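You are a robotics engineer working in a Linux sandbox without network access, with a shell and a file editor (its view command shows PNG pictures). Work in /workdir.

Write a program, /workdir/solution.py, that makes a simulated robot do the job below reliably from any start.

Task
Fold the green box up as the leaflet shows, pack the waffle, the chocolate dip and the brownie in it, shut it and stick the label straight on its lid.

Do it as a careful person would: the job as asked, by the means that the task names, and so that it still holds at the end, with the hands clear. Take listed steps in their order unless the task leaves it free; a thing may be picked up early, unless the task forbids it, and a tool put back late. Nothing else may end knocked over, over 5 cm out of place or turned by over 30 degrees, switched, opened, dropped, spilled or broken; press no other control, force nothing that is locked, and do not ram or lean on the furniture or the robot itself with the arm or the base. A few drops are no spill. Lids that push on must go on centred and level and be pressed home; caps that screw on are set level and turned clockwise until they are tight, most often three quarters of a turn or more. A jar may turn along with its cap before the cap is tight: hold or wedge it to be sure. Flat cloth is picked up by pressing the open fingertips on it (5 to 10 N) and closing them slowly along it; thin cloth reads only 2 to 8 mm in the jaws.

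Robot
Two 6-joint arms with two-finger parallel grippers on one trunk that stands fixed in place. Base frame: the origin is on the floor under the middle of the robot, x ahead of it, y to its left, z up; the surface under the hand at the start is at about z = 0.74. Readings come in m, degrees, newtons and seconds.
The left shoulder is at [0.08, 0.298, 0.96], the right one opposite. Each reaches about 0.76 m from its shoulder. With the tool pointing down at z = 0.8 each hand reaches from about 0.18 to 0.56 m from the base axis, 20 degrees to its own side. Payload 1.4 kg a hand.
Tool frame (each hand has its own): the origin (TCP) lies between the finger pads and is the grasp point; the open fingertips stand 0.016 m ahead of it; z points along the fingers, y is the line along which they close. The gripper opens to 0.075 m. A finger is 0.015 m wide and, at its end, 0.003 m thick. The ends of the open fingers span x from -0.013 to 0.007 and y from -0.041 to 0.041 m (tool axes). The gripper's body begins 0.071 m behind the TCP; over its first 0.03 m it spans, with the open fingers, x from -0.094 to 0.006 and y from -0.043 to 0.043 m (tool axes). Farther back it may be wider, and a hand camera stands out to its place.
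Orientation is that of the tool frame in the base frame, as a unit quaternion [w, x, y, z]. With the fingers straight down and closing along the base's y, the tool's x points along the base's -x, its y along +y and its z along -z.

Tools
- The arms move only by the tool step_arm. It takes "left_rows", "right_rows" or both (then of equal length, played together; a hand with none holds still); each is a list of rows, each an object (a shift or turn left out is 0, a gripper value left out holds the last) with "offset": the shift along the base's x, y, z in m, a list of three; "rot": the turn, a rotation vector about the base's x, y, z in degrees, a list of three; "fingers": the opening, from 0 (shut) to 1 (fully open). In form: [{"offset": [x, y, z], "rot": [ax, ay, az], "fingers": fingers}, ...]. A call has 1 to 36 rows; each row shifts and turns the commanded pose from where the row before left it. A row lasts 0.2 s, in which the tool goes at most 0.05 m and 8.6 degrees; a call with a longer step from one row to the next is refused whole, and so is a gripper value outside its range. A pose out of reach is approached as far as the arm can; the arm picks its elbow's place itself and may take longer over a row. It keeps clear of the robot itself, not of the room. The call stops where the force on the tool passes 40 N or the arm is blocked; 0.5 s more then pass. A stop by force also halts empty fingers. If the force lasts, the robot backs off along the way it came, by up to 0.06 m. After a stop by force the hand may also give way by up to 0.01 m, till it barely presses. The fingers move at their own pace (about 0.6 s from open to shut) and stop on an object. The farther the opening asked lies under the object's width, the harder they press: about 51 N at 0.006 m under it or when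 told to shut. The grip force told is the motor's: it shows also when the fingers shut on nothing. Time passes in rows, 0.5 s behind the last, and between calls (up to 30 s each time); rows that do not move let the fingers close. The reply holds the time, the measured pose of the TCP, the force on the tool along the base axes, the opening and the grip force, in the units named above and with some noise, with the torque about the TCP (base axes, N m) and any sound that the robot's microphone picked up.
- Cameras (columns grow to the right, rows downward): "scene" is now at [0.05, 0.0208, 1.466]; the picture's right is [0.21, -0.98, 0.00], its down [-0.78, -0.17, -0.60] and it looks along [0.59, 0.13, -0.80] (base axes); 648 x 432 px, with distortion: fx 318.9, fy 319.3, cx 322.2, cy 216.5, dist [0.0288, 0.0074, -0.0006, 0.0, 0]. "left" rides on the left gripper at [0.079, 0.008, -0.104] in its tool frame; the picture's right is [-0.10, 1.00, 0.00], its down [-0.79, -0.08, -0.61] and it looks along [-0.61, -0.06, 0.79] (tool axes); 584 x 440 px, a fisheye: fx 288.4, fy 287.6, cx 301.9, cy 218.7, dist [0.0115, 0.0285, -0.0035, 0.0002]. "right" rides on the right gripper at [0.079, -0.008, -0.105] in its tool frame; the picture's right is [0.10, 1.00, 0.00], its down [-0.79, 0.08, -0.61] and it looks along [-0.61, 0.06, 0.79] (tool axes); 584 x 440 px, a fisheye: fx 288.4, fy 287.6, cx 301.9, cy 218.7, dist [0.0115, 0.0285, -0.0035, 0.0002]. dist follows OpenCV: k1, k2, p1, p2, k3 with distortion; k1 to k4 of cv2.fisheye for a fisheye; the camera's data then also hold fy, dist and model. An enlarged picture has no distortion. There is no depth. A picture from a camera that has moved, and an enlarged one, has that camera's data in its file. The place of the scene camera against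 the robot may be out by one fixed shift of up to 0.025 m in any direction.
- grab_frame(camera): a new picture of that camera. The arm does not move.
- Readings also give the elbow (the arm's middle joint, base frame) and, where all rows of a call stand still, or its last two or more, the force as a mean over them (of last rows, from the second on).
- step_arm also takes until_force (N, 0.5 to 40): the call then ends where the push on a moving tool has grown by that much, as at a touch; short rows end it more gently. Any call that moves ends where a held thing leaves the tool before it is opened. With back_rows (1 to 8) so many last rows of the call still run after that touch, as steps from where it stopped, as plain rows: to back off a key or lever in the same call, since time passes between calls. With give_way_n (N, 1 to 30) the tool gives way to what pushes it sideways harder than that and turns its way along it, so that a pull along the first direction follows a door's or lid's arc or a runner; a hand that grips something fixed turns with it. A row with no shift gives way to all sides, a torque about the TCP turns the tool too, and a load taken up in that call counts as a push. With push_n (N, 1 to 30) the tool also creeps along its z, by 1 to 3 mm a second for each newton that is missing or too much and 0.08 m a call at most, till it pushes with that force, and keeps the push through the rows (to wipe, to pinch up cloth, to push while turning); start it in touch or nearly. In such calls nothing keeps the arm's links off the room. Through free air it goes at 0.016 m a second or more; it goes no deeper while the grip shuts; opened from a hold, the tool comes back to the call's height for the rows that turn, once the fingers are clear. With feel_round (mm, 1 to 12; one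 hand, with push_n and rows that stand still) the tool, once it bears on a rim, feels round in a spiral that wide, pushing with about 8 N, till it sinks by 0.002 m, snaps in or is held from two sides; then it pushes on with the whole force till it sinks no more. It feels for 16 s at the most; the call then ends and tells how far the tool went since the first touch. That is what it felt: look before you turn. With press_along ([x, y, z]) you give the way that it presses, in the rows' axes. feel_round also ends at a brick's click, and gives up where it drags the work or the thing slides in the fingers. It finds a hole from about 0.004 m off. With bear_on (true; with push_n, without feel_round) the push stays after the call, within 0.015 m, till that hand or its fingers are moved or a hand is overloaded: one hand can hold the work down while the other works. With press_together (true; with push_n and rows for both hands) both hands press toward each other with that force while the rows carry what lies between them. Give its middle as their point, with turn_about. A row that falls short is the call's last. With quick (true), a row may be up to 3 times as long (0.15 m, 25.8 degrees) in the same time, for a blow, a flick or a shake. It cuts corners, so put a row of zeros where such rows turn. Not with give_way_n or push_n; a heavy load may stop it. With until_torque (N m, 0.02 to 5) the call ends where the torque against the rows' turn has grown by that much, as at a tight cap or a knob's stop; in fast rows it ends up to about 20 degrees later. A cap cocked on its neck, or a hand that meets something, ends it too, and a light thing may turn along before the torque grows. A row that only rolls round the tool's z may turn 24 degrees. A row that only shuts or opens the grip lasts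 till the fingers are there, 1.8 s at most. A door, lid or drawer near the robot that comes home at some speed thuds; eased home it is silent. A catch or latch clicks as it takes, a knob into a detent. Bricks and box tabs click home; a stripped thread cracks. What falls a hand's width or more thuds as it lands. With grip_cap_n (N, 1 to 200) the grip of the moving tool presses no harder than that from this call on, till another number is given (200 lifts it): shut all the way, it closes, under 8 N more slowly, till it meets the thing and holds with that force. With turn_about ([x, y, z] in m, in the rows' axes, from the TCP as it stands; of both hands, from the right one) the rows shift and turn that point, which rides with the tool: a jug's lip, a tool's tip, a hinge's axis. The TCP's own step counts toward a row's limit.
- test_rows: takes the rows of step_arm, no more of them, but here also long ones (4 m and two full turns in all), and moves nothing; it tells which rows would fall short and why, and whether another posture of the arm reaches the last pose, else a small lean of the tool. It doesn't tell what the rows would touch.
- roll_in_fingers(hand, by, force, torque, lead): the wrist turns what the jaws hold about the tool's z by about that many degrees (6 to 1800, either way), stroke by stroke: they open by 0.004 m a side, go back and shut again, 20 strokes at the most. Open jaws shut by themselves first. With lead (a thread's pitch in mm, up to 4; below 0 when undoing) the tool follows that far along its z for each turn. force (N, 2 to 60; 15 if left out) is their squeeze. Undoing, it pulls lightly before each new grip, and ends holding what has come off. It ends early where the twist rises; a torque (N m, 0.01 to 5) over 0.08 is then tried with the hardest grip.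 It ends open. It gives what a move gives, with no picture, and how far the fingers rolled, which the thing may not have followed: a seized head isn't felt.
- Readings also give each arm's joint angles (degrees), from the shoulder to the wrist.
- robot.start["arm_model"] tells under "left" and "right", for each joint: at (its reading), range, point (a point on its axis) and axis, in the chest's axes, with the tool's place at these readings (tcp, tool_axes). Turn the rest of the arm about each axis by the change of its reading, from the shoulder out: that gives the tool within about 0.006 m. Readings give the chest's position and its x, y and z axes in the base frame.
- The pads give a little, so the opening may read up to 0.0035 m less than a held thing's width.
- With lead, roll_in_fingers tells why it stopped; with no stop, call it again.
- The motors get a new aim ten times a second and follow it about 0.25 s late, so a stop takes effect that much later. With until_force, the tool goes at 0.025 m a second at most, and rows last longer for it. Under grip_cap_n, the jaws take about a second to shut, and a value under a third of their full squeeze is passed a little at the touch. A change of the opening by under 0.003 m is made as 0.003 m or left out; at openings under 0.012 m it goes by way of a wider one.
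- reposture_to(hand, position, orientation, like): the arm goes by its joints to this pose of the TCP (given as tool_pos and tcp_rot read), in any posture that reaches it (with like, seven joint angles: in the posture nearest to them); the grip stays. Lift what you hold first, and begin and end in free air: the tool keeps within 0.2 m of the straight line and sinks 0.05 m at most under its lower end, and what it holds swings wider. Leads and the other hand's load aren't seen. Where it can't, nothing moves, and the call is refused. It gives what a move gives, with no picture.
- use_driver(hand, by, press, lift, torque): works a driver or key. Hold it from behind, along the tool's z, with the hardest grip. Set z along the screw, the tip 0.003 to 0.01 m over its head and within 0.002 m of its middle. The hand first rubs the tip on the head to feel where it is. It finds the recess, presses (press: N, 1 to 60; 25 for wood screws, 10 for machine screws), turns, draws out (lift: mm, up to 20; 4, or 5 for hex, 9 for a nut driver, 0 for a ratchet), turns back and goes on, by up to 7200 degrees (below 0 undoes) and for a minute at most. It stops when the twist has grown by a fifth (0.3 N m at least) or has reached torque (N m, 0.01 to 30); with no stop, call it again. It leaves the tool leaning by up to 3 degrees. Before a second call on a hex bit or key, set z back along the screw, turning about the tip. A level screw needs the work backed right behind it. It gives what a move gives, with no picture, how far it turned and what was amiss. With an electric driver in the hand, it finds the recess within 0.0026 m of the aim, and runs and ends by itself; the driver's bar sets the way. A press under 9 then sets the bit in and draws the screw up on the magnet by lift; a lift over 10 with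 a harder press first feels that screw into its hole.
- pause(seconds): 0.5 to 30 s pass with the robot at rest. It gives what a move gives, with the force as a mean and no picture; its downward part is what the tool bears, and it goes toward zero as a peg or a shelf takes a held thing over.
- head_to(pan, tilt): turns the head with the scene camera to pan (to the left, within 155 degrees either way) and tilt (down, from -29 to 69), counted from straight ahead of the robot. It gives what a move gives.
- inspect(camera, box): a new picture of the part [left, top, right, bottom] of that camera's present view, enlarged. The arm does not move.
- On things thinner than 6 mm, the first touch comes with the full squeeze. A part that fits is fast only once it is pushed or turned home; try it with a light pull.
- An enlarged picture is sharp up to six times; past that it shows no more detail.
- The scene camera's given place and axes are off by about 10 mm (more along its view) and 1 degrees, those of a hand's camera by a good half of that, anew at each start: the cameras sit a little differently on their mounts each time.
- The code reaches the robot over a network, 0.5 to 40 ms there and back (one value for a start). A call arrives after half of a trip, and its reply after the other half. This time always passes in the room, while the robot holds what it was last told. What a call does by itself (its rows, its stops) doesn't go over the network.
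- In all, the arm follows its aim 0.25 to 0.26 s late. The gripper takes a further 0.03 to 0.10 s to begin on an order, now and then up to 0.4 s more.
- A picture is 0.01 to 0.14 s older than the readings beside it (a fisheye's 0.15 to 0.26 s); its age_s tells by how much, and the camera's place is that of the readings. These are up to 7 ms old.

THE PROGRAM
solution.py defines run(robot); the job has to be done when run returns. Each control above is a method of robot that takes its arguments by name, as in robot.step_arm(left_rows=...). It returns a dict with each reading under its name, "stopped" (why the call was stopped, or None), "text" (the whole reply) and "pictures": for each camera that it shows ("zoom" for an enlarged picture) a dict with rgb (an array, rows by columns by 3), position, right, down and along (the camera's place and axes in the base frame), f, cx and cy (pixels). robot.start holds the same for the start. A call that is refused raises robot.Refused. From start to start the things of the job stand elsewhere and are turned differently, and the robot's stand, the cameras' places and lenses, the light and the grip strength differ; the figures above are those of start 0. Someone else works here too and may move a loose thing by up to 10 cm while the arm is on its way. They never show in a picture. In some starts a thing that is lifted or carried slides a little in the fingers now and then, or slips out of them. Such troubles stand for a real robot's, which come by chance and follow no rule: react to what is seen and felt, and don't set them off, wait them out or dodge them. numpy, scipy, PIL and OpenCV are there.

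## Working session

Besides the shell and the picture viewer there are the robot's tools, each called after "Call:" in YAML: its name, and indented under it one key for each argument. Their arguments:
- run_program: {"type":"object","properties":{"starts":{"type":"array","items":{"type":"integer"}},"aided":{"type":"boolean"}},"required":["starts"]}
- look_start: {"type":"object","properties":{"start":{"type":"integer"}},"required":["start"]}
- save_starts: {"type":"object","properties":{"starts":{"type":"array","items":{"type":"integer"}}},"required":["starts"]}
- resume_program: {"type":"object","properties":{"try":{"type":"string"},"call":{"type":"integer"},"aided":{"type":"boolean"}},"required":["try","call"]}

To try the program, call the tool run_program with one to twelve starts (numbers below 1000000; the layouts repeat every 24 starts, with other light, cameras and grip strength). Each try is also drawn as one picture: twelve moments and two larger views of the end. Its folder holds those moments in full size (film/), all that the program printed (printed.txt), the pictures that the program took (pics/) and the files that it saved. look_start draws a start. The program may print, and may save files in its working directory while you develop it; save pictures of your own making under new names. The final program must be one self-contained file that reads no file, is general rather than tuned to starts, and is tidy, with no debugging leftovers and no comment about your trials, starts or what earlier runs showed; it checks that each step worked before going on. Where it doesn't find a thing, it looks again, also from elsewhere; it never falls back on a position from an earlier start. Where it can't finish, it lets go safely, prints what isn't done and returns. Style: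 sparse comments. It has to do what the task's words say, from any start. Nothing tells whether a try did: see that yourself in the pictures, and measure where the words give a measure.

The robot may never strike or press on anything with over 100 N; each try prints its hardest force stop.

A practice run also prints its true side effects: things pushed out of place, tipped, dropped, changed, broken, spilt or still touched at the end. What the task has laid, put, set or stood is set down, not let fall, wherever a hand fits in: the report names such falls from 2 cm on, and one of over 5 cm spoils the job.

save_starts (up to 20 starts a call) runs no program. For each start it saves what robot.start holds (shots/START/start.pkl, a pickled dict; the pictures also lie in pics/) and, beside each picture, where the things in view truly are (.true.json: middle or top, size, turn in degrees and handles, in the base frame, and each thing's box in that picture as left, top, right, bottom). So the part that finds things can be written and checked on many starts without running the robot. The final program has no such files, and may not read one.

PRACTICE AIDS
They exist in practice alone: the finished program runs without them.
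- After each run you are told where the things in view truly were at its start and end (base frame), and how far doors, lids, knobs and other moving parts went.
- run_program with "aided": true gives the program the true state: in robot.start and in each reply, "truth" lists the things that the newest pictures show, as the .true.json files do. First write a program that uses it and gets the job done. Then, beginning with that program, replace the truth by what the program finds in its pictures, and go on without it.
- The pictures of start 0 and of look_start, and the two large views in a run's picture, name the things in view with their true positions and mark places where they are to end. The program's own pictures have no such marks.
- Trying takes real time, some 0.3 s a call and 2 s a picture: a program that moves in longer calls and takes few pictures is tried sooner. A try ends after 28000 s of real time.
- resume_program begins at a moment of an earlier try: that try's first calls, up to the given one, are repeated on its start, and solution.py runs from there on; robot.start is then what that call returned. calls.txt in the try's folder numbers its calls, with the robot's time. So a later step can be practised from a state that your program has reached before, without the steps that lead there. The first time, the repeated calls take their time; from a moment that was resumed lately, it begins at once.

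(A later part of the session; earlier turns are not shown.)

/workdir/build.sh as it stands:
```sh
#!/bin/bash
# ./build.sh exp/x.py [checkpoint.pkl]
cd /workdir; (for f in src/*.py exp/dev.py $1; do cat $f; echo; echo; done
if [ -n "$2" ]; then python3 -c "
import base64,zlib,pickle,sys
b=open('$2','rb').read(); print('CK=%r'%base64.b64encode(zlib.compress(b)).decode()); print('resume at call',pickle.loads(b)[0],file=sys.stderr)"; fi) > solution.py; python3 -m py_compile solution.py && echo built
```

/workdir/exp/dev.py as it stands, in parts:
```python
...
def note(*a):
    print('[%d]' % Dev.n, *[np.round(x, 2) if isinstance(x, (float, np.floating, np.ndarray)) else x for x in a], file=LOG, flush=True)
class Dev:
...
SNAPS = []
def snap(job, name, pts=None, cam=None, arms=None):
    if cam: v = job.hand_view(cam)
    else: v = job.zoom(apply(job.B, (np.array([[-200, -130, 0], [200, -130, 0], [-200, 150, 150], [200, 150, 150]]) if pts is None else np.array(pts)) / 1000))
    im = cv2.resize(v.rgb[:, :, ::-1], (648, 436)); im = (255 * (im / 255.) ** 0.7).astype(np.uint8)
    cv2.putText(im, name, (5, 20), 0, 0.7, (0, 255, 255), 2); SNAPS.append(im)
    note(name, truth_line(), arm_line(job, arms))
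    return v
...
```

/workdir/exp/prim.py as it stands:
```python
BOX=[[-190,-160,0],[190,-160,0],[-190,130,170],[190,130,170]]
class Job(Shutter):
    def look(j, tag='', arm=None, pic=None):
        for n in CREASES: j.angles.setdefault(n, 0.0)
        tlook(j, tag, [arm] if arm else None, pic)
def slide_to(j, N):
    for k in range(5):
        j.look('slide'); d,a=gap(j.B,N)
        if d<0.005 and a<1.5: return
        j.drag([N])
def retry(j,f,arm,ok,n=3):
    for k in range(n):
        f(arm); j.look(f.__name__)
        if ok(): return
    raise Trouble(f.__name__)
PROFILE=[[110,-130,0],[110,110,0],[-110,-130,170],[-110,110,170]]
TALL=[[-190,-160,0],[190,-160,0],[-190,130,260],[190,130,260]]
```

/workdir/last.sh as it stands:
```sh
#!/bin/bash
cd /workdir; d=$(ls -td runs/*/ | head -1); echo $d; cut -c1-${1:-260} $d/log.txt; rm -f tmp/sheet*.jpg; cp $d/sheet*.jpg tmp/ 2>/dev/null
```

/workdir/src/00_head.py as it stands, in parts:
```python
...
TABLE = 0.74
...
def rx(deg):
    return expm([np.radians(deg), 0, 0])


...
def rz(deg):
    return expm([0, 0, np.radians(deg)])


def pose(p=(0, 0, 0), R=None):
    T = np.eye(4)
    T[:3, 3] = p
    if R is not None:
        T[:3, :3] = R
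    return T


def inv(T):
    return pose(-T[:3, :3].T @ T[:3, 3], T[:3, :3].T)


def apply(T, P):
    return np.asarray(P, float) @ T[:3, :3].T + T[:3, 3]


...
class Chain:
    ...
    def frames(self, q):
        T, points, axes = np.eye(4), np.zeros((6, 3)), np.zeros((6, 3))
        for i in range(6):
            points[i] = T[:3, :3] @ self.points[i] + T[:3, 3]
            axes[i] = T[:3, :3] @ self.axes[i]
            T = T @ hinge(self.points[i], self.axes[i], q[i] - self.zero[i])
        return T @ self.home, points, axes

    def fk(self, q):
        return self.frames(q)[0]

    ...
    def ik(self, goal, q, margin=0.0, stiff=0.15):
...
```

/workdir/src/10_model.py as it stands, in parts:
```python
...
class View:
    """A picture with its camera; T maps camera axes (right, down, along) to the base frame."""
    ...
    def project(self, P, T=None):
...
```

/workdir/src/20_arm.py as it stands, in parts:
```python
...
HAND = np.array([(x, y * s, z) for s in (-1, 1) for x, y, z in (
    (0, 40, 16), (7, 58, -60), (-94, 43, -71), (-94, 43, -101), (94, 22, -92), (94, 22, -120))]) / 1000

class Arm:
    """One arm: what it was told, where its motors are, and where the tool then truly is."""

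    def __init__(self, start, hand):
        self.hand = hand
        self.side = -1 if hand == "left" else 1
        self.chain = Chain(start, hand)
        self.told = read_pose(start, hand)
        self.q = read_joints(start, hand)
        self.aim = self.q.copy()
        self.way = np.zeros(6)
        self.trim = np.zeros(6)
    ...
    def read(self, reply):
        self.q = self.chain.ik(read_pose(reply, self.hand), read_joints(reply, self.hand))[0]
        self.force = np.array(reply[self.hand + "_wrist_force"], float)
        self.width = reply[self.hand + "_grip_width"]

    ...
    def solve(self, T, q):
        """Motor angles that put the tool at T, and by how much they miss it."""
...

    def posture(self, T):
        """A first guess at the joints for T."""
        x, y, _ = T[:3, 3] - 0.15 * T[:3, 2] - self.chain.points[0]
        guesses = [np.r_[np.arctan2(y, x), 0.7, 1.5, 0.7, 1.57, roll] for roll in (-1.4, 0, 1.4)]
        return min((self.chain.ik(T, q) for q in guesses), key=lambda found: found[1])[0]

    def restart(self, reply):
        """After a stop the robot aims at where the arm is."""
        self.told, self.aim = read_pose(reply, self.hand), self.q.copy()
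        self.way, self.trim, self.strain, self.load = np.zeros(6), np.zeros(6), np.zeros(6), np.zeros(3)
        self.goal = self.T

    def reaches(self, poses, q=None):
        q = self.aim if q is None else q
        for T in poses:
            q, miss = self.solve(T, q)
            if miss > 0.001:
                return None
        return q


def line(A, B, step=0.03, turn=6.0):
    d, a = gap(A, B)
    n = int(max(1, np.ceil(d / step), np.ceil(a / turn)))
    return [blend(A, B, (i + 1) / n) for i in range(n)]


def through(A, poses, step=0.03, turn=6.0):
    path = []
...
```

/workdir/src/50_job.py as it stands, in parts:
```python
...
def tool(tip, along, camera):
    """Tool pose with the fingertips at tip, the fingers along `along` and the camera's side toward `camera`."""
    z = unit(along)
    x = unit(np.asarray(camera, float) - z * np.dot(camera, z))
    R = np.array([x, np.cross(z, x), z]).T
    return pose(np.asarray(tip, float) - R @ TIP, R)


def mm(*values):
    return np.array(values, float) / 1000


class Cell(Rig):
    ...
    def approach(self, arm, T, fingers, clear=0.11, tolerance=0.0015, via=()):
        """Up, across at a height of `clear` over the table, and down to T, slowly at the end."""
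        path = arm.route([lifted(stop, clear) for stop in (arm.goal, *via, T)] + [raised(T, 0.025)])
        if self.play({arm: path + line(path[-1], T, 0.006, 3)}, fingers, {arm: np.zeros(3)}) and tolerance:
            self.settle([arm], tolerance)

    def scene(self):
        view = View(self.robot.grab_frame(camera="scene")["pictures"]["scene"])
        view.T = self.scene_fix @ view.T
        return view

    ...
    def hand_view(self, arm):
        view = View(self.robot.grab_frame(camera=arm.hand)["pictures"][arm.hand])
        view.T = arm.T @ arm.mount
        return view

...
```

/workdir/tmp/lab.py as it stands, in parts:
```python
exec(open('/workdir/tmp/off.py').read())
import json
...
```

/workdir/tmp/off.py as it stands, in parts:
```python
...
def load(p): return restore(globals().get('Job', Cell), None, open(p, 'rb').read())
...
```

Call:
resume_program:
  try: "064_start0"
  call: 425
  aided: true

```text
start 0: the program ran to its end; ended at 675 s after 60 calls; force stops 0; side effects: none; picture: runs/065_start0/film.png
truly, at the start (base frame, m): green box middle [0.432, 0.085, 0.741], turned -76.0 degrees; waffle middle [0.457, 0.403, 0.749], turned 129.0 degrees; green box inside top [0.435, 0.086, 0.743], turned -76.0 degrees; chocolate dip middle [0.32, 0.573, 0.748], turned -28.0 degrees; brownie middle [0.336, 0.398, 0.748], turned 170.0 degrees; label middle [0.402, -0.283, 0.815], turned -84.0 degrees; label feeder middle [0.439, -0.279, 0.777], turned -84.0 degrees; green box left inner wall middle [0.379, 0.29, 0.741], turned to 0.0 degrees (shut 90.0, open 0.0); green box left front ear middle [0.309, 0.185, 0.741], turned to -0.0 degrees (shut 90.0, open 0.0); green box left wall top middle [0.388, 0.255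, 0.741], turned to 0.0 degrees (shut 90.0, open 0.0); green box left outer wall middle [0.397, 0.219, 0.741], turned to 0.0 degrees (shut 90.0, open 0.0); green box left back ear middle [0.491, 0.233, 0.741], turned to 0.0 degrees (shut 90.0, open 0.0); green box front wall middle [0.339, 0.062, 0.741], turned to 0.0 degrees (shut 90.0, open 0.0); green box right inner wall middle [0.485, -0.119, 0.741], turned to 0.0 degrees (shut 90.0, open 0.0); green box back wall middle [0.524, 0.109, 0.741], turned to -0.0 degrees (shut 90.0, open 0.0); green box right front ear middle [0.372, -0.062, 0.741], turned to -0.0 degrees (shut 90.0, open 0.0)
truly, at the end (base frame, m): green box middle [0.42, 0.011, 0.741], turned -91.0 degrees; waffle middle [0.457, 0.403, 0.749], turned 129.0 degrees; chocolate dip middle [0.32, 0.573, 0.748], turned -28.0 degrees; brownie middle [0.336, 0.398, 0.748], turned 170.0 degrees; label middle [0.418, -0.007, 0.809], turned -92.0 degrees; label feeder middle [0.44, -0.278, 0.777], turned -84.0 degrees; green box left wall top middle [0.421, 0.111, 0.81], turned to 79.7 degrees (shut 90.0, open 0.0); green box left front ear middle [0.387, 0.112, 0.775], turned to 89.6 degrees (shut 90.0, open 0.0); green box left outer wall middle [0.421, 0.114, 0.776], turned to 89.7 degrees (shut 90.0, open 0.0)
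truly, parts that move: green box left inner wall turns from 90 (shut) to 0 (open) degrees: 0 at the start, 0 to 99.6 on the way, 99.6 at the end; green box left front ear turns from 90 (shut) to 0 (open) degrees: -0 at the start, -0 to 89.6 on the way, 89.6 at the end; green box left wall top turns from 90 (shut) to 0 (open) degrees: 0 at the start, 0 to 79.7 on the way, 79.7 at the end; green box left outer wall turns from 90 (shut) to 0 (open) degrees: 0 at the start, 0 to 89.7 on the way, 89.7 at the end; green box left back ear turns from 90 (shut) to 0 (open) degrees: 0 at the start, 0 to 0 on the way, 0 at the end; green box front wall turns from 90 (shut) to 0 (open) degrees: 0 at the start, 0 to 89.7 on the way, 89.3 at the end; green box right inner wall turns from 90 (shut) to 0 (open) degrees: 0 at the start, 0 to 98.6 on the way, 98.5 at the end; green box back wall turns from 90 (shut) to 0 (open) degrees: -0 at the start, -0 to 91 on the way, 91 at the end
```

```bash
cd /workdir && ./last.sh 260
```

```text
runs/065_start0/
[432] over [[0.426, -0.01, 0.868], -92.0, 45, [0.837, 0.9], [0.06, 0.09, 0.0]] r tip [ 27.4 -12.8 148.4] err [-0.6 -0.8  0.4] F [ 0. -2.  1.] w0
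[438] 0 {'name': 'label', 'centre': [0.428, -0.01, 0.844], 'size': [0.06, 0.09, 0.0], 'yaw': -92.0, 'tilt': 45, 'foot_top_z': [0.812, 0.876]} r tip [ 27.8 -12.  124. ] err [-0.2  0.  -0. ] F [ 1. -2.  1.] w0
[444] 1 {'name': 'label', 'centre': [0.427, -0.01, 0.836], 'size': [0.06, 0.09, 0.0], 'yaw': -92.0, 'tilt': 34, 'foot_top_z': [0.81, 0.862]} r tip [ 27.9 -18.  110.1] err [-0.1  1.  -1.9] F [ 1. -2.  1.] w0
[449] down2 [[0.422, -0.01, 0.829], -92.0, 22, [0.81, 0.847], [0.06, 0.09, 0.0]] r tip [ 28.  -26.7  95.7] err [-0.  -0.7  0.7] F [-0.  2. -2.] w0
[455] 3 {'name': 'label', 'centre': [0.424, -0.008, 0.825], 'size': [0.06, 0.09, 0.0], 'yaw': -93.0, 'tilt': 17, 'foot_top_z': [0.81, 0.84]} r tip [ 25.3 -26.5  88.8] err [-2.7  4.5  8.8] F [-0.  0.  6.] w0
[462] down4 [[0.424, -0.007, 0.826], -93.0, 18, [0.81, 0.841], [0.06, 0.09, 0.0]] r tip [ 24.9 -26.2  90. ] err [-3.1  5.8 15. ] F [-0.  1.  6.] w0
[462] CKPT laid call 462
[463] None
[472] press [[0.423, -0.007, 0.825], -92.0, 26, [0.809, 0.841], [0.06, 0.09, 0.0]] r tip [ 25.1 -26.   89.8] err [-2.9  6.  14.8] F [-1.  0.  5.] w0
[475] open [[0.425, -0.007, 0.828], -92.0, 19, [0.809, 0.846], [0.06, 0.09, 0.0]] r tip [ 25.8 -23.3  93.5] err [-2.2  7.7 15.5] F [-1.  1.  1.] w10
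[478] back [[0.423, -0.007, 0.821], -92.0, 0, [0.809, 0.833], [0.06, 0.09, 0.0]] r tip [ 29.6 -33.7  91.3] err [1.6 9.3 9.3] F [ 0.  3. -1.] w10
[481] back2 [[0.418, -0.007, 0.81], -92.0, 0, [0.808, 0.812], [0.06, 0.09, 0.0]] r tip [ 30.4 -64.1  92. ] err [ 2.4  0.9 -1. ] F [-0.  1. -3.] w10
[485] end box [0.42, 0.011, 0.741] -91 tilt 0 | feL=90 oL=90 tL=80 l tip [-455.7 -178.1  233.8] err [-0.5  7.3  1.6] F [ 1. -2. -1.] w0 r tip [ 483.  -156.   231.9] err [-2.   4.  -0.2] F [-2. -2. -1.] w10
[485] {'name': 'label', 'centre': [0.418, -0.007, 0.809], 'size': [0.06, 0.09, 0.0], 'yaw': -92.0, 'tilt': 2, 'foot_top_z': [0.807, 0.811]} {'name': 'green box', 'centre': [0.42, 0.011, 0.741], 'size': [0.206, 0.123, 0.003], 'yaw': -91.0, 'tilt': 0, 'foot_top_
[485] CKPT end call 485
```

View /workdir/tmp/sheet0.jpg

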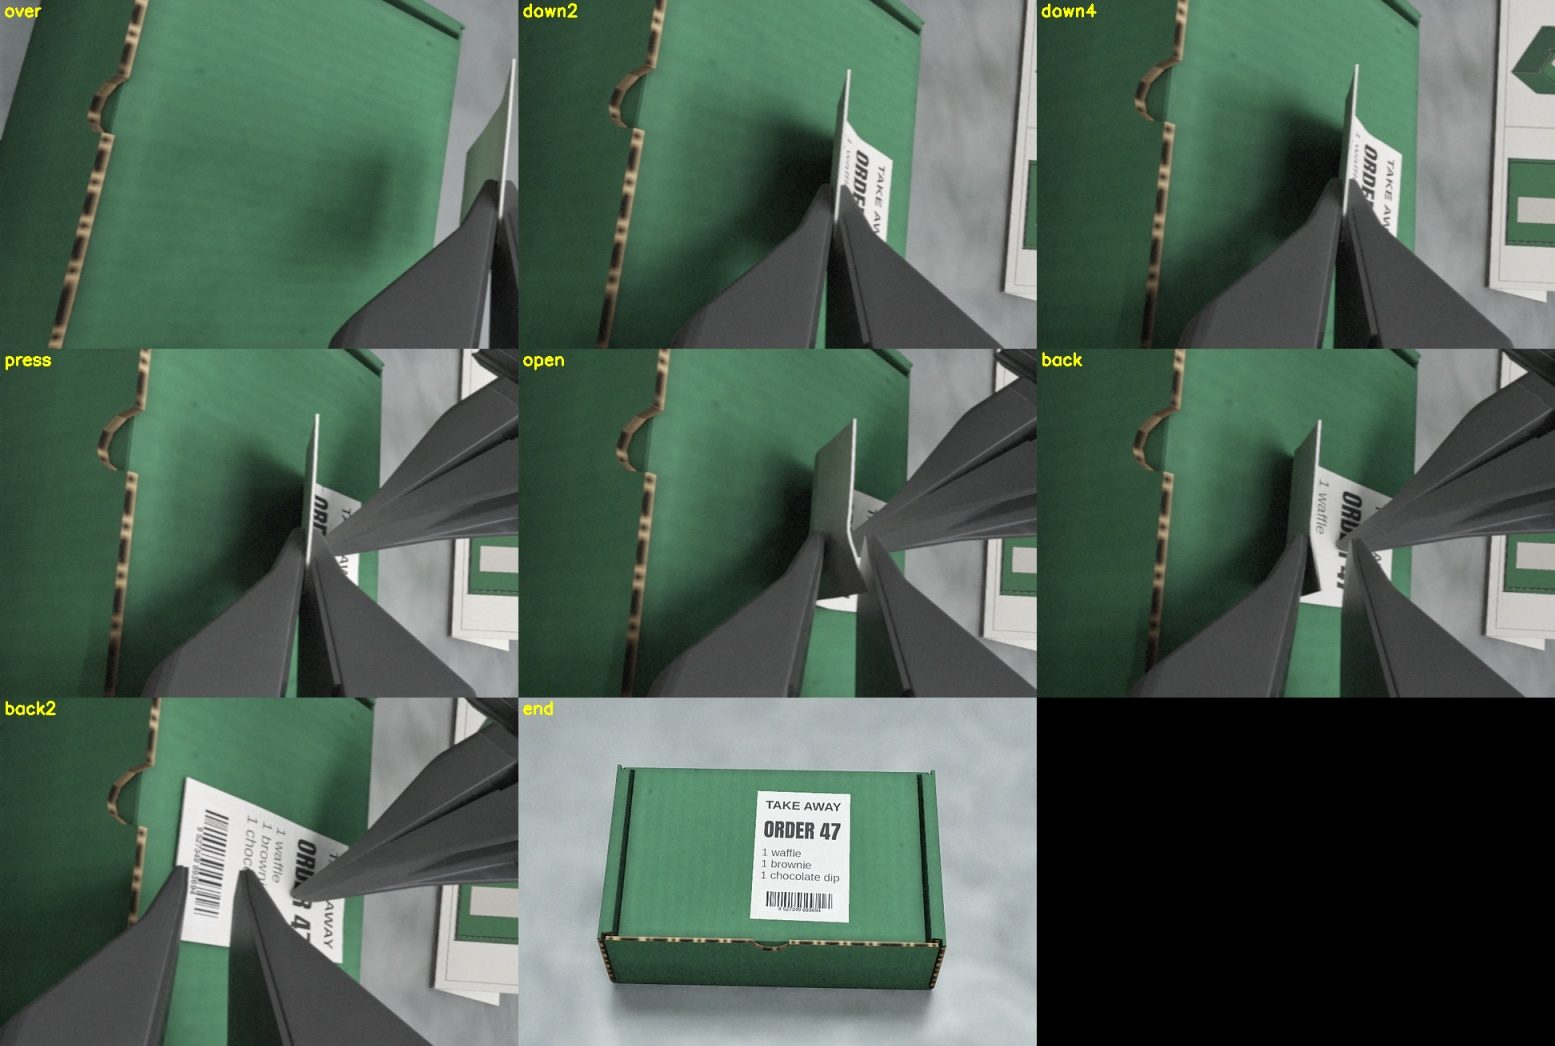

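```bash
cd /workdir && python3 - <<'E'
import json,glob,cv2,numpy as np
def truth(s):
    t=json.load(open(glob.glob('shots/%d/**/*scene.true.json'%s,recursive=True)[0])); t=t if isinstance(t,list) else t.get('things',t)
    return {x['name']:x for x in t}
for s in range(24):
    d={}
    for f in glob.glob('shots/%d/**/*.true.json'%s,recursive=True):
        t=json.load(open(f)); t=t if isinstance(t,list) else t.get('things',t)
        d.update({x['name']:x for x in t})
    print(s,' '.join('%s(%.2f,%.2f,%d)'%(k[0],*d[k]['centre'][:2],d[k]['yaw']) if k in d else k[0]+'?' for k in ('green box','waffle','chocolate dip','brownie','label')))
    if s==0: print([ (k,d[k]['size']) for k in ('waffle','chocolate dip','brownie','green box inside')])
E
cat > exp/k3.py <<'E'
def experiment(j):
    L,R=j.arms; j.look()
    T=dict(Dev.truth)
    for k in ('waffle','brownie','chocolate dip'):
        t=T[k]; F=pose(t['centre'],rz(t['yaw'])); note(t)
        snap(j,k,apply(inv(j.B),apply(F,mm([-60,-45,0],[60,-45,0],[-60,45,0],[60,45,0])))*1000,arms=[])
    for k in ('waffle','brownie','chocolate dip'):
        t=T[k]; F=pose(t['centre'],rz(t['yaw']))
        j.approach(L,tool(np.array(t['centre'])+[0.02,0,0.05],(0,0,-1),(-1,0,0)),1.0)
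        v=j.hand_view(L); p=v.project(np.array([t['centre']]))[0]
        r=j.robot.inspect(camera='left',box=[int(x) for x in (*np.maximum(p-[120,80],0),*np.minimum(p+[120,80],v.size-1))])
        SNAPS.append(cv2.resize(np.asarray(r['pictures']['zoom']['rgb'])[:,:,::-1],(648,436)))
E
./build.sh "exp/prim.py exp/k3.py" runs/050_start0/ck_end.pkl
```

```text
0 g(0.43,0.09,-76) w(0.46,0.40,129) c(0.32,0.57,-28) b(0.34,0.40,170) l(0.40,-0.28,-84)
[('waffle', [0.12, 0.056, 0.018]), ('chocolate dip', [0.052, 0.052, 0.017]), ('brownie', [0.065, 0.045, 0.016]), ('green box inside', [0.162, 0.096])]
1 g(0.41,0.06,-147) w(0.52,0.43,133) c(0.34,0.30,6) b(0.26,0.51,-56) l(0.47,-0.30,-122)
2 g(0.40,-0.06,-89) w(0.74,0.21,39) c(0.38,0.24,-14) b(0.62,0.25,58) l(0.39,-0.42,-121)
3 g(0.32,0.00,-81) w(0.61,0.26,-84) c(0.38,0.33,-84) b(0.27,0.31,22) l(0.32,-0.38,-101)
4 g(0.47,-0.07,-49) w(0.61,0.28,-153) c(0.41,0.31,69) b(0.42,0.20,177) l(0.49,-0.46,-99)
5 g(0.42,0.04,-87) w(0.51,0.36,88) c(0.61,0.38,37) b(0.41,0.44,129) l(0.52,-0.25,-119)
6 g(0.46,0.21,160) w(0.49,0.48,83) c(0.34,0.43,-86) b(0.28,0.53,-27) l(0.31,-0.20,-95)
7 g(0.42,0.12,-94) w(0.76,0.31,55) c(0.42,0.48,-162) b(0.58,0.41,15) l(0.54,-0.22,-90)
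8 g(0.39,-0.04,-96) w(0.61,0.25,59) c(0.51,0.39,101) b(0.40,0.30,111) l(0.36,-0.46,-65)
9 g(0.40,-0.03,-87) w(0.61,0.25,-78) c(0.50,0.40,154) b(0.38,0.33,-4) l(0.55,-0.44,-97)
10 g(0.47,0.07,-149) w(0.50,0.40,-54) c(0.26,0.27,-82) b(0.37,0.35,-104) l(0.29,-0.34,-125)
11 g(0.45,-0.02,-63) w(0.58,0.38,-44) c(0.41,0.35,-133) b(0.29,0.27,-159) l(0.44,-0.42,-57)
12 g(0.42,-0.10,-109) w(0.46,0.34,160) c(0.37,0.18,71) b(0.47,0.23,-139) l(0.60,-0.39,-108)
13 g(0.55,0.03,59) w(0.54,0.40,-91) c(0.41,0.32,25) b? l(0.44,-0.30,-92)
14 g(0.50,-0.05,31) w(0.53,0.29,174) c(0.48,0.39,-39) b(0.37,0.42,159) l(0.41,-0.37,-90)
15 g(0.46,-0.04,-118) w(0.74,0.23,78) c(0.41,0.29,-85) b(0.29,0.38,167) l(0.39,-0.40,-96)
16 g(0.48,0.03,-150) w(0.57,0.35,-28) c(0.38,0.43,8) b(0.32,0.32,173) l(0.31,-0.26,-103)
17 g(0.48,-0.02,-134) w(0.57,0.29,78) c(0.32,0.40,96) b(0.45,0.24,65) l(0.48,-0.41,-121)
18 g(0.40,0.07,-122) w(0.64,0.27,-68) c(0.49,0.38,37) b(0.39,0.34,45) l(0.48,-0.35,-115)
19 g(0.46,-0.08,-119) w(0.63,0.27,133) c(0.49,0.28,61) b(0.40,0.41,42) l(0.52,-0.45,-98)
20 g(0.41,0.04,-92) w(0.60,0.29,-44) c(0.42,0.47,-27) b(0.41,0.34,55) l(0.42,-0.36,-114)
21 g(0.44,-0.03,-90) w(0.59,0.23,52) c(0.64,0.35,47) b(0.51,0.36,21) l(0.63,-0.37,-75)
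22 g(0.46,-0.01,-149) w(0.58,0.25,130) c(0.43,0.38,-61) b(0.33,0.29,-67) l(0.34,-0.36,-90)
23 g(0.54,-0.01,115) w(0.72,0.31,55) c(0.43,0.49,120) b(0.46,0.33,28) l(0.38,-0.31,-74)
builtresume at call 263
```

Call:
resume_program:
  try: "050_start0"
  call: 263
  aided: true

```text
start 0: the program ran to its end; ended at 431 s after 21 calls; force stops 0; side effects: none; picture: runs/066_start0/film.png
truly, at the start (base frame, m): green box middle [0.432, 0.085, 0.741], turned -76.0 degrees; waffle middle [0.457, 0.403, 0.749], turned 129.0 degrees; green box inside top [0.435, 0.086, 0.743], turned -76.0 degrees; chocolate dip middle [0.32, 0.573, 0.748], turned -28.0 degrees; brownie middle [0.336, 0.398, 0.748], turned 170.0 degrees; label middle [0.402, -0.283, 0.815], turned -84.0 degrees; label feeder middle [0.439, -0.279, 0.777], turned -84.0 degrees; green box left inner wall middle [0.379, 0.29, 0.741], turned to 0.0 degrees (shut 90.0, open 0.0); green box left front ear middle [0.309, 0.185, 0.741], turned to -0.0 degrees (shut 90.0, open 0.0); green box left wall top middle [0.388, 0.255, 0.741], turned to 0.0 degrees (shut 90.0, open 0.0); green box left outer wall middle [0.397, 0.219, 0.741], turned to 0.0 degrees (shut 90.0, open 0.0); green box left back ear middle [0.491, 0.233, 0.741], turned to 0.0 degrees (shut 90.0, open 0.0); green box front wall middle [0.339, 0.062, 0.741], turned to 0.0 degrees (shut 90.0, open 0.0); green box right inner wall middle [0.485, -0.119, 0.741], turned to 0.0 degrees (shut 90.0, open 0.0); green box back wall middle [0.524, 0.109, 0.741], turned to -0.0 degrees (shut 90.0, open 0.0); green box right front ear middle [0.372, -0.062, 0.741], turned to -0.0 degrees (shut 90.0, open 0.0)
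truly, at the end (base frame, m): green box middle [0.427, 0.072, 0.741], turned -92.0 degrees; waffle middle [0.457, 0.403, 0.749], turned 129.0 degrees; green box inside top [0.431, 0.072, 0.743], turned -92.0 degrees; chocolate dip middle [0.32, 0.573, 0.748], turned -28.0 degrees; brownie middle [0.336, 0.398, 0.748], turned 170.0 degrees; label middle [0.402, -0.283, 0.815], turned -84.0 degrees; label feeder middle [0.439, -0.279, 0.777], turned -84.0 degrees; green box left front ear middle [0.396, 0.174, 0.775], turned to 89.6 degrees (shut 90.0, open 0.0); green box left outer wall middle [0.431, 0.176, 0.776], turned to 89.7 degrees (shut 90.0, open 0.0); green box left wall top middle [0.431, 0.172, 0.81], turned to 80.4 degrees (shut 90.0, open 0.0); green box left inner wall middle [0.43, 0.168, 0.777], turned to 98.9 degrees (shut 90.0, open 0.0); green box left lid wing middle [0.496, 0.187, 0.87], turned to 0.0 degrees (shut 90.0, open 0.0); green box left back ear middle [0.465, 0.171, 0.775], turned to 89.6 degrees (shut 90.0, open 0.0)
truly, parts that move: green box left inner wall turns from 90 (shut) to 0 (open) degrees: 0 at the start, 0 to 98.9 on the way, 98.9 at the end; green box left front ear turns from 90 (shut) to 0 (open) degrees: -0 at the start, -0 to 89.6 on the way, 89.6 at the end; green box left wall top turns from 90 (shut) to 0 (open) degrees: 0 at the start, 0 to 80.4 on the way, 80.4 at the end; green box left outer wall turns from 90 (shut) to 0 (open) degrees: 0 at the start, 0 to 89.7 on the way, 89.7 at the end; green box left back ear turns from 90 (shut) to 0 (open) degrees: 0 at the start, 0 to 89.6 on the way, 89.6 at the end; green box front wall turns from 90 (shut) to 0 (open) degrees: 0 at the start, 0 to 88.9 on the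 way, 88.9 at the end; green box right inner wall turns from 90 (shut) to 0 (open) degrees: 0 at the start, 0 to 0 on the way, 0 at the end; green box back wall turns from 90 (shut) to 0 (open) degrees: -0 at the start, -0 to 89 on the way, 89 at the end
```

```bash
cd /workdir && ./last.sh 200
```

```text
runs/066_start0/
[264]  box [0.427, 0.072, 0.741] -92 tilt 0 | beL=90 oL=90 tL=80 iL=99 
[264] {'name': 'waffle', 'centre': [0.457, 0.403, 0.749], 'size': [0.12, 0.056, 0.018], 'yaw': 129.0, 'tilt': 0, 'foot_top_z': [0.74, 0.758]}
[265] waffle box [0.427, 0.072, 0.741] -92 tilt 0 | beL=90 oL=90 tL=80 iL=99 
[265] {'name': 'brownie', 'centre': [0.336, 0.398, 0.748], 'size': [0.065, 0.045, 0.016], 'yaw': 170.0, 'tilt': 0, 'foot_top_z': [0.74, 0.756]}
[266] brownie box [0.427, 0.072, 0.741] -92 tilt 0 | beL=90 oL=90 tL=80 iL=99 
[266] {'name': 'chocolate dip', 'centre': [0.32, 0.573, 0.748], 'size': [0.052, 0.052, 0.017], 'yaw': -28.0, 'tilt': 0, 'foot_top_z': [0.74, 0.757]}
[267] chocolate dip box [0.427, 0.072, 0.741] -92 tilt 0 | beL=90 oL=90 tL=80 iL=99 
[284] CKPT end call 284
```

View /workdir/tmp/sheet0.jpg

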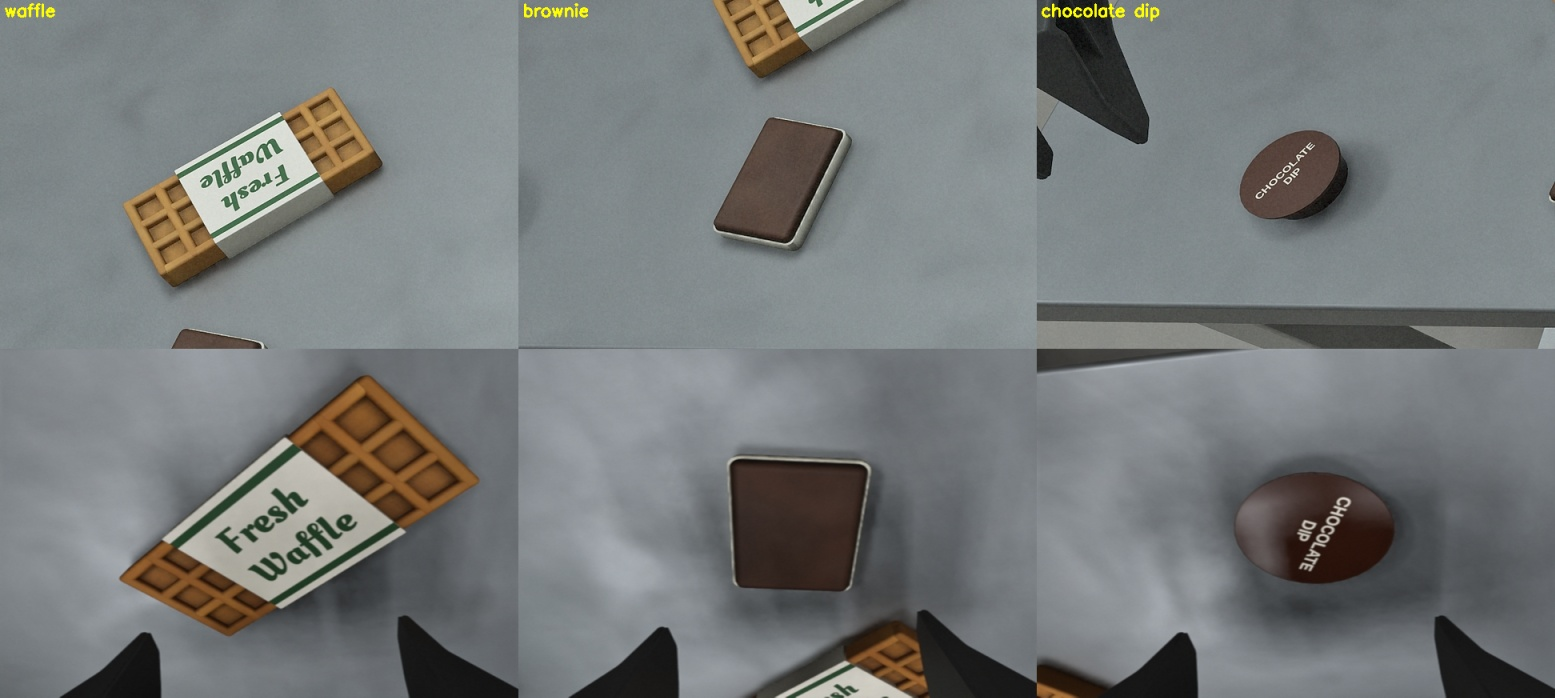

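```bash
cd /workdir && cat > tmp/lay2.py <<'E'
exec(open('/workdir/tmp/off.py').read())
ims=[]
for s in range(24):
    st=pickle.load(open('shots/%d/start.pkl'%s,'rb')); v=View(st['pictures']['scene'])
    xs,ys=np.arange(1.05,0.05,-0.005),np.arange(0.85,-0.75,-0.005)
    g=np.stack([*np.meshgrid(xs,ys,indexing='ij'),np.full((len(xs),len(ys)),TABLE)],-1); p=v.project(g).astype(np.float32)
    im=cv2.remap(v.rgb[:,:,::-1],p[...,0],p[...,1],cv2.INTER_LINEAR); im=(255*(im/255.)**0.8).astype(np.uint8)
    for x in (0.2,0.3,0.4,0.8): r=int((1.05-x)/0.005); im[r,::6]=(0,0,255)
    for y in (0.6,0.3,0,-0.3): c=int((0.85-y)/0.005); im[::6,c]=(0,0,255)
    cv2.putText(im,str(s),(3,15),0,0.6,(0,255,255),2); ims.append(im)
cv2.imwrite('tmp/lay.jpg',np.vstack([np.hstack(ims[i:i+5]+[ims[0]*0]*(5-len(ims[i:i+5]))) for i in range(0,24,5)]))
E
python3 tmp/lay2.py
```

```text
(no output)
```

View /workdir/tmp/lay.jpg

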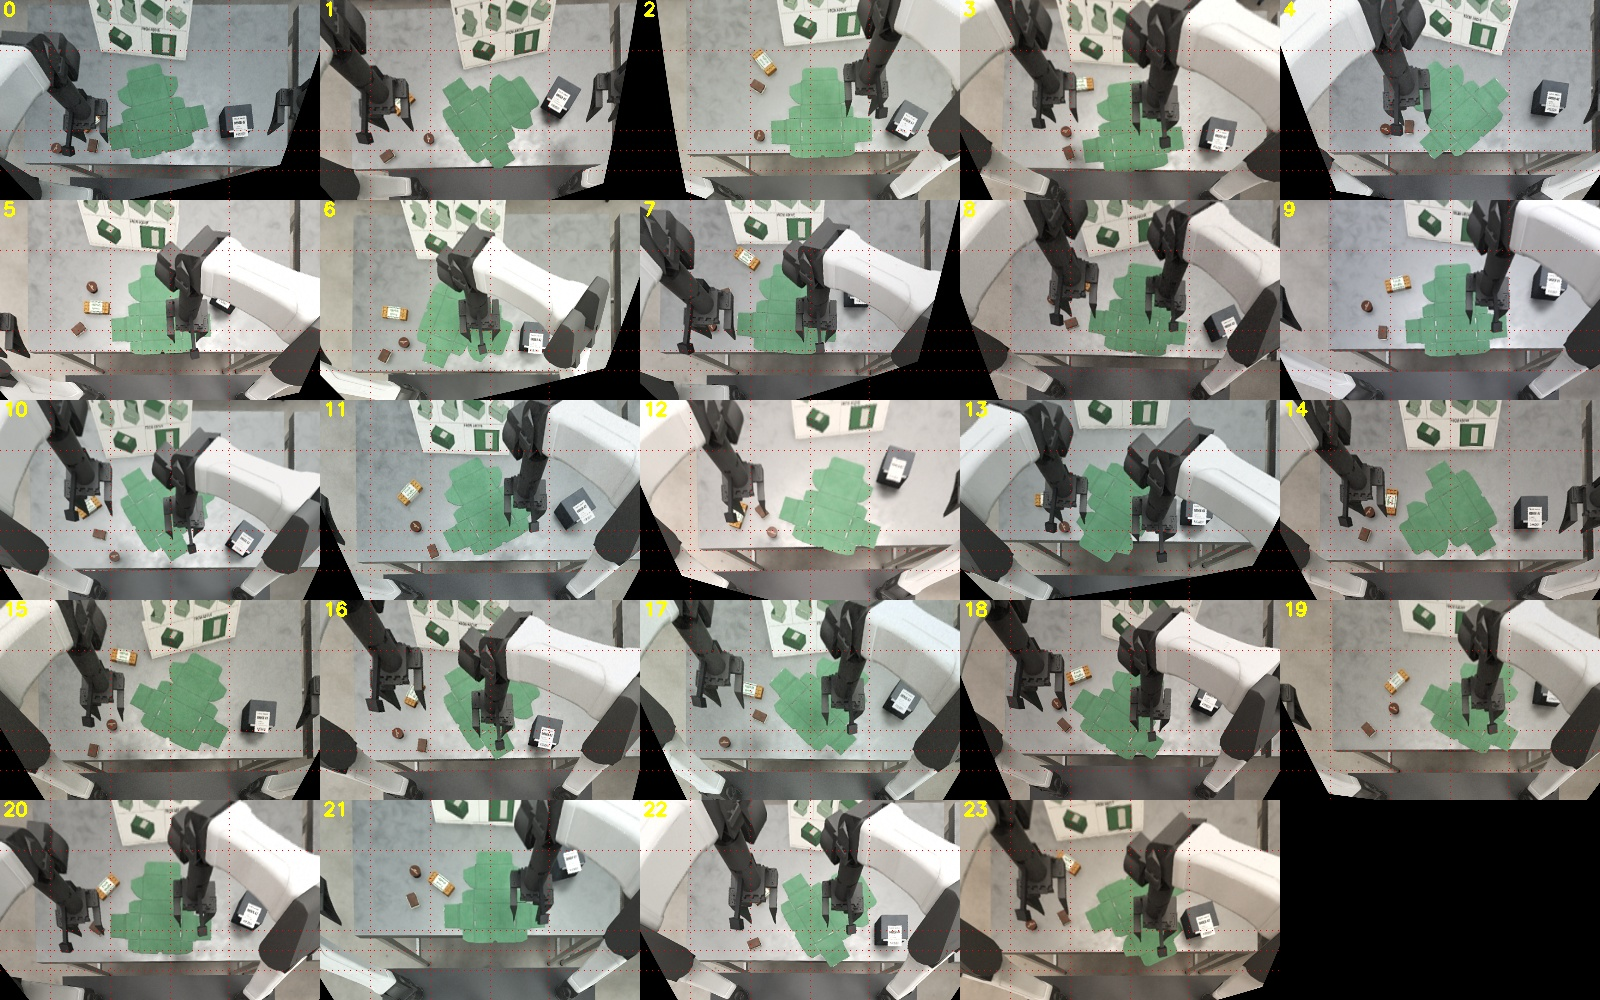

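```bash
cd /workdir && cp -r src src_bak_065 && python3 - <<'E'
s=open('src/20_arm.py').read()
s=s.replace('''

class Arm:
''','''# Balls that stand for the hand: place in the tool frame, then the radius kept from the trunk and from the other arm.
BALLS = np.array([(0, 0, 0, -58, 17), (3, 38, 12, -54, 5), (3, -38, 12, -54, 5), (-45, 0, -86, 1, 15),
                  (-85, 35, -86, -31, 16), (-85, -35, -86, -31, 16), (0, 35, -86, -33, 8), (0, -35, -86, -33, 8),
                  (79, 0, -104, -39, 14), (-44, 0, -140, -35, 31), (40, 0, -120, -53, 10),
                  (0, 0, 0, -25, 34), (0, 0, 0, -19, 46), (0, 0, 0, -5, 51)]) / 1000


def beyond(a, b):
    return np.hypot(np.maximum(a, 0), np.maximum(b, 0)) + np.minimum(np.maximum(a, b), 0)


class Arm:
''',1)
a=s.index('    def posture(self, T):'); b=s.index('    def restart(')
s=s[:a]+'''    def posture(self, T):
        """A first guess at the joints for T."""
        x, y, _ = T[:3, 3] - 0.15 * T[:3, 2] - self.chain.points[0]
        turn = np.arctan2(y, x)
        out, across = rz(np.degrees(turn))[:, :2].T @ T[:3, 2]
        q = np.r_[turn, 0.7, 1.5, 0.9 - np.arctan2(out, -T[2, 2]), 1.57, 0]
        guesses = [q + [0, 0, 0, 0, s * np.arcsin(across), 0] for s in (-1, 1)]
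        q = max(guesses, key=lambda q: self.chain.fk(q)[:3, 2] @ T[:3, 2])
        R = self.chain.fk(q)[:3, :3].T @ T[:3, :3]
        q[5] = np.arctan2(R[1, 0], R[0, 0])
        return self.chain.ik(T, np.clip(q, self.chain.low, self.chain.high))[0]

    def balls(self, q):
        T, P, _ = self.chain.frames(q)
        return np.r_[apply(T, BALLS[:-3, :3]), P[3:5], [(3 * P[3] + P[2]) / 4]]

    def comfort(self, T, q=None):
        """Joints for T, and the least room (degrees or mm) to the joints' ends, the trunk and the table."""
        q, miss = self.solve(T, self.posture(T) if q is None else q)
        if miss > 0.001:
            return q, -10 - 1000 * miss
        x, y, z = self.balls(q).T
        trunk = np.minimum(beyond(x - 0.224, z - 0.911), beyond(np.hypot(x - 0.065, np.abs(y) - 0.3) - 0.118, z - 1.064))
        joints = np.degrees(np.minimum(q - self.chain.low, self.chain.high - q)) - [0, 0, 25, 0, 12, 0]
        return q, min(joints.min(), 1000 * (trunk - BALLS[:, 3]).min() - 10, 1000 * (z[-3:].min() - TABLE) - 45,
                      1000 * (apply(T, HAND[np.abs(HAND[:, 2]) > 0.05])[:, 2].min() - TABLE) - 3)

'''+s[b:]
open('src/20_arm.py','w').write(s)
E
cat > tmp/lab.py <<'E'
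exec(open('/workdir/tmp/off.py').read())
import json
j=load('runs/062_start0/ck_lowered.pkl'); L,R=j.arms
def truth(s):
    d={}
    for f in glob.glob('shots/%d/**/*.true.json'%s,recursive=True):
        t=json.load(open(f)); t=t if isinstance(t,list) else t.get('things',t); d.update({x['name']:x for x in t})
    return d
def pinch(F,a,b,c,p=(0,-33,2)):
    z=rx(-a)@np.array([-np.sin(np.radians(b)),np.cos(np.radians(b)),0]); y=rx(-a)@[0,0,1.0]
    return F@tool(mm(*p),z,c*np.cross(y,z))
def row(F,ps):
    o=''
    for arm in (R,L):
      o+=' || '+arm.hand[0]
      for a in (35,50):
        for c in (1,-1):
            o+=' '+''.join('.' if min(arm.comfort(pinch(F,a,b,c,p))[1] for p in ps)<2 else '#' for b in range(-75,76,15))
    return o
if __name__=='__main__':
  for s in range(24):
    t=truth(s)['label']; print('%2d'%s,row(pose(t['centre'],rz(t['yaw'])),[(0,-33,2),(0,-10,75)]))
  for x,y,w in ((.425,.02,-90),(.425,-.05,-90),(.47,.02,-90),(.425,.02,-60),(.425,.02,-120)):
    print((x,y,w),'\n  ',row(pose([x,y,.81],rz(w)),[(20,-26,24),(20,-65,28),(20,-12,70)]))
E
python3 tmp/lab.py
```

```text
 0  || r ........##. .##........ .......###. .###....... || l ####....... ........... ###........ ...........
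 1  || r .........#. ...###..... .........#. ...####.... || l #####...... ..####..... ........... ...........
 2  || r .........#. .###....... ........##. .####...... || l ........... ........... ........... ...........
 3  || r .........#. .#......... .........#. .##........ || l ........... ........... #.......... ...........
 4  || r .##..####.. .####.##... .########.. .######.... || l ........... ........... ........... ...........
 5  || r ......#.##. ...#####... .......###. ...######## || l ###........ ..#####.... ........... ...........
 6  || r ........... ..#........ ........... ..##....... || l ........... ........... ........... ...........
 7  || r ...#######. .#########. ...#######. ..########. || l ####....... ........... ###........ ...........
 8  || r ....###.... ........... ....####... ........... || l ........... ........... ........... ...........
 9  || r .########.. .#######... .########.. .#######... || l ........... ........... ........... ...........
10  || r ........... ..##....... ........... ..##....... || l ........... .###....... .#......... .###.......
11  || r ....###.... ........... ...####.... ........... || l ........... ........... ........... ...........
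12  || r ...#######. ..########. ...#######. ..########. || l ........... ........... ........... ...........
13  || r ........##. .###....... .......###. .####...#.. || l ####....... ........... ###........ ...........
14  || r .......###. .#......... ......####. .##........ || l ##......... ........... ##......... ...........
15  || r .......###. .#......... ......####. .##........ || l ##......... ........... #.......... ...........
16  || r ........... ..##....... ........... ..##....... || l ........... .#......... .#......... ...........
17  || r .......###. ..####...#. ....######. ..########. || l ........... ........... ........... ...........
18  || r ........##. ..####..... ....######. ..#####.##. || l ........... ........... ........... ...........
19  || r .########.. .#######... .########.. .#######... || l ........... ........... ........... ...........
20  || r .........#. ..###...... ........##. ..###...... || l ###........ ..###...... ........... ...........
21  || r ########... .######.... #######.... .#####..... || l ........... ........... ........... ...........
22  || r .......###. .#......... .......###. .#......... || l ........... ........... ##......... ...........
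23  || r .......##.. .#......... ......###.. .#......... || l .##........ ........... ###........ ...........
(0.425, 0.02, -90) 
    || r .........#. ...#####... .........#. ....#####.. || l .....##.... ........... ....###.... ...........
(0.425, -0.05, -90) 
    || r ..........# ...###..... .........## ...####.... || l .#..###.... ..#........ #######.... ...........
(0.47, 0.02, -90) 
    || r ......##### ...######## .......###. ....####### || l ##...##.... ..##....... ##..###.... ..##.......
(0.425, 0.02, -60) 
    || r ...#..####. .#####..##. ...#######. ..########. || l .#.###..... ........... .#####..... ...........
(0.425, 0.02, -120) 
    || r ........... .....#####. ........... .....#####. || l .......#.#. .###....... .......##.. .######....
```

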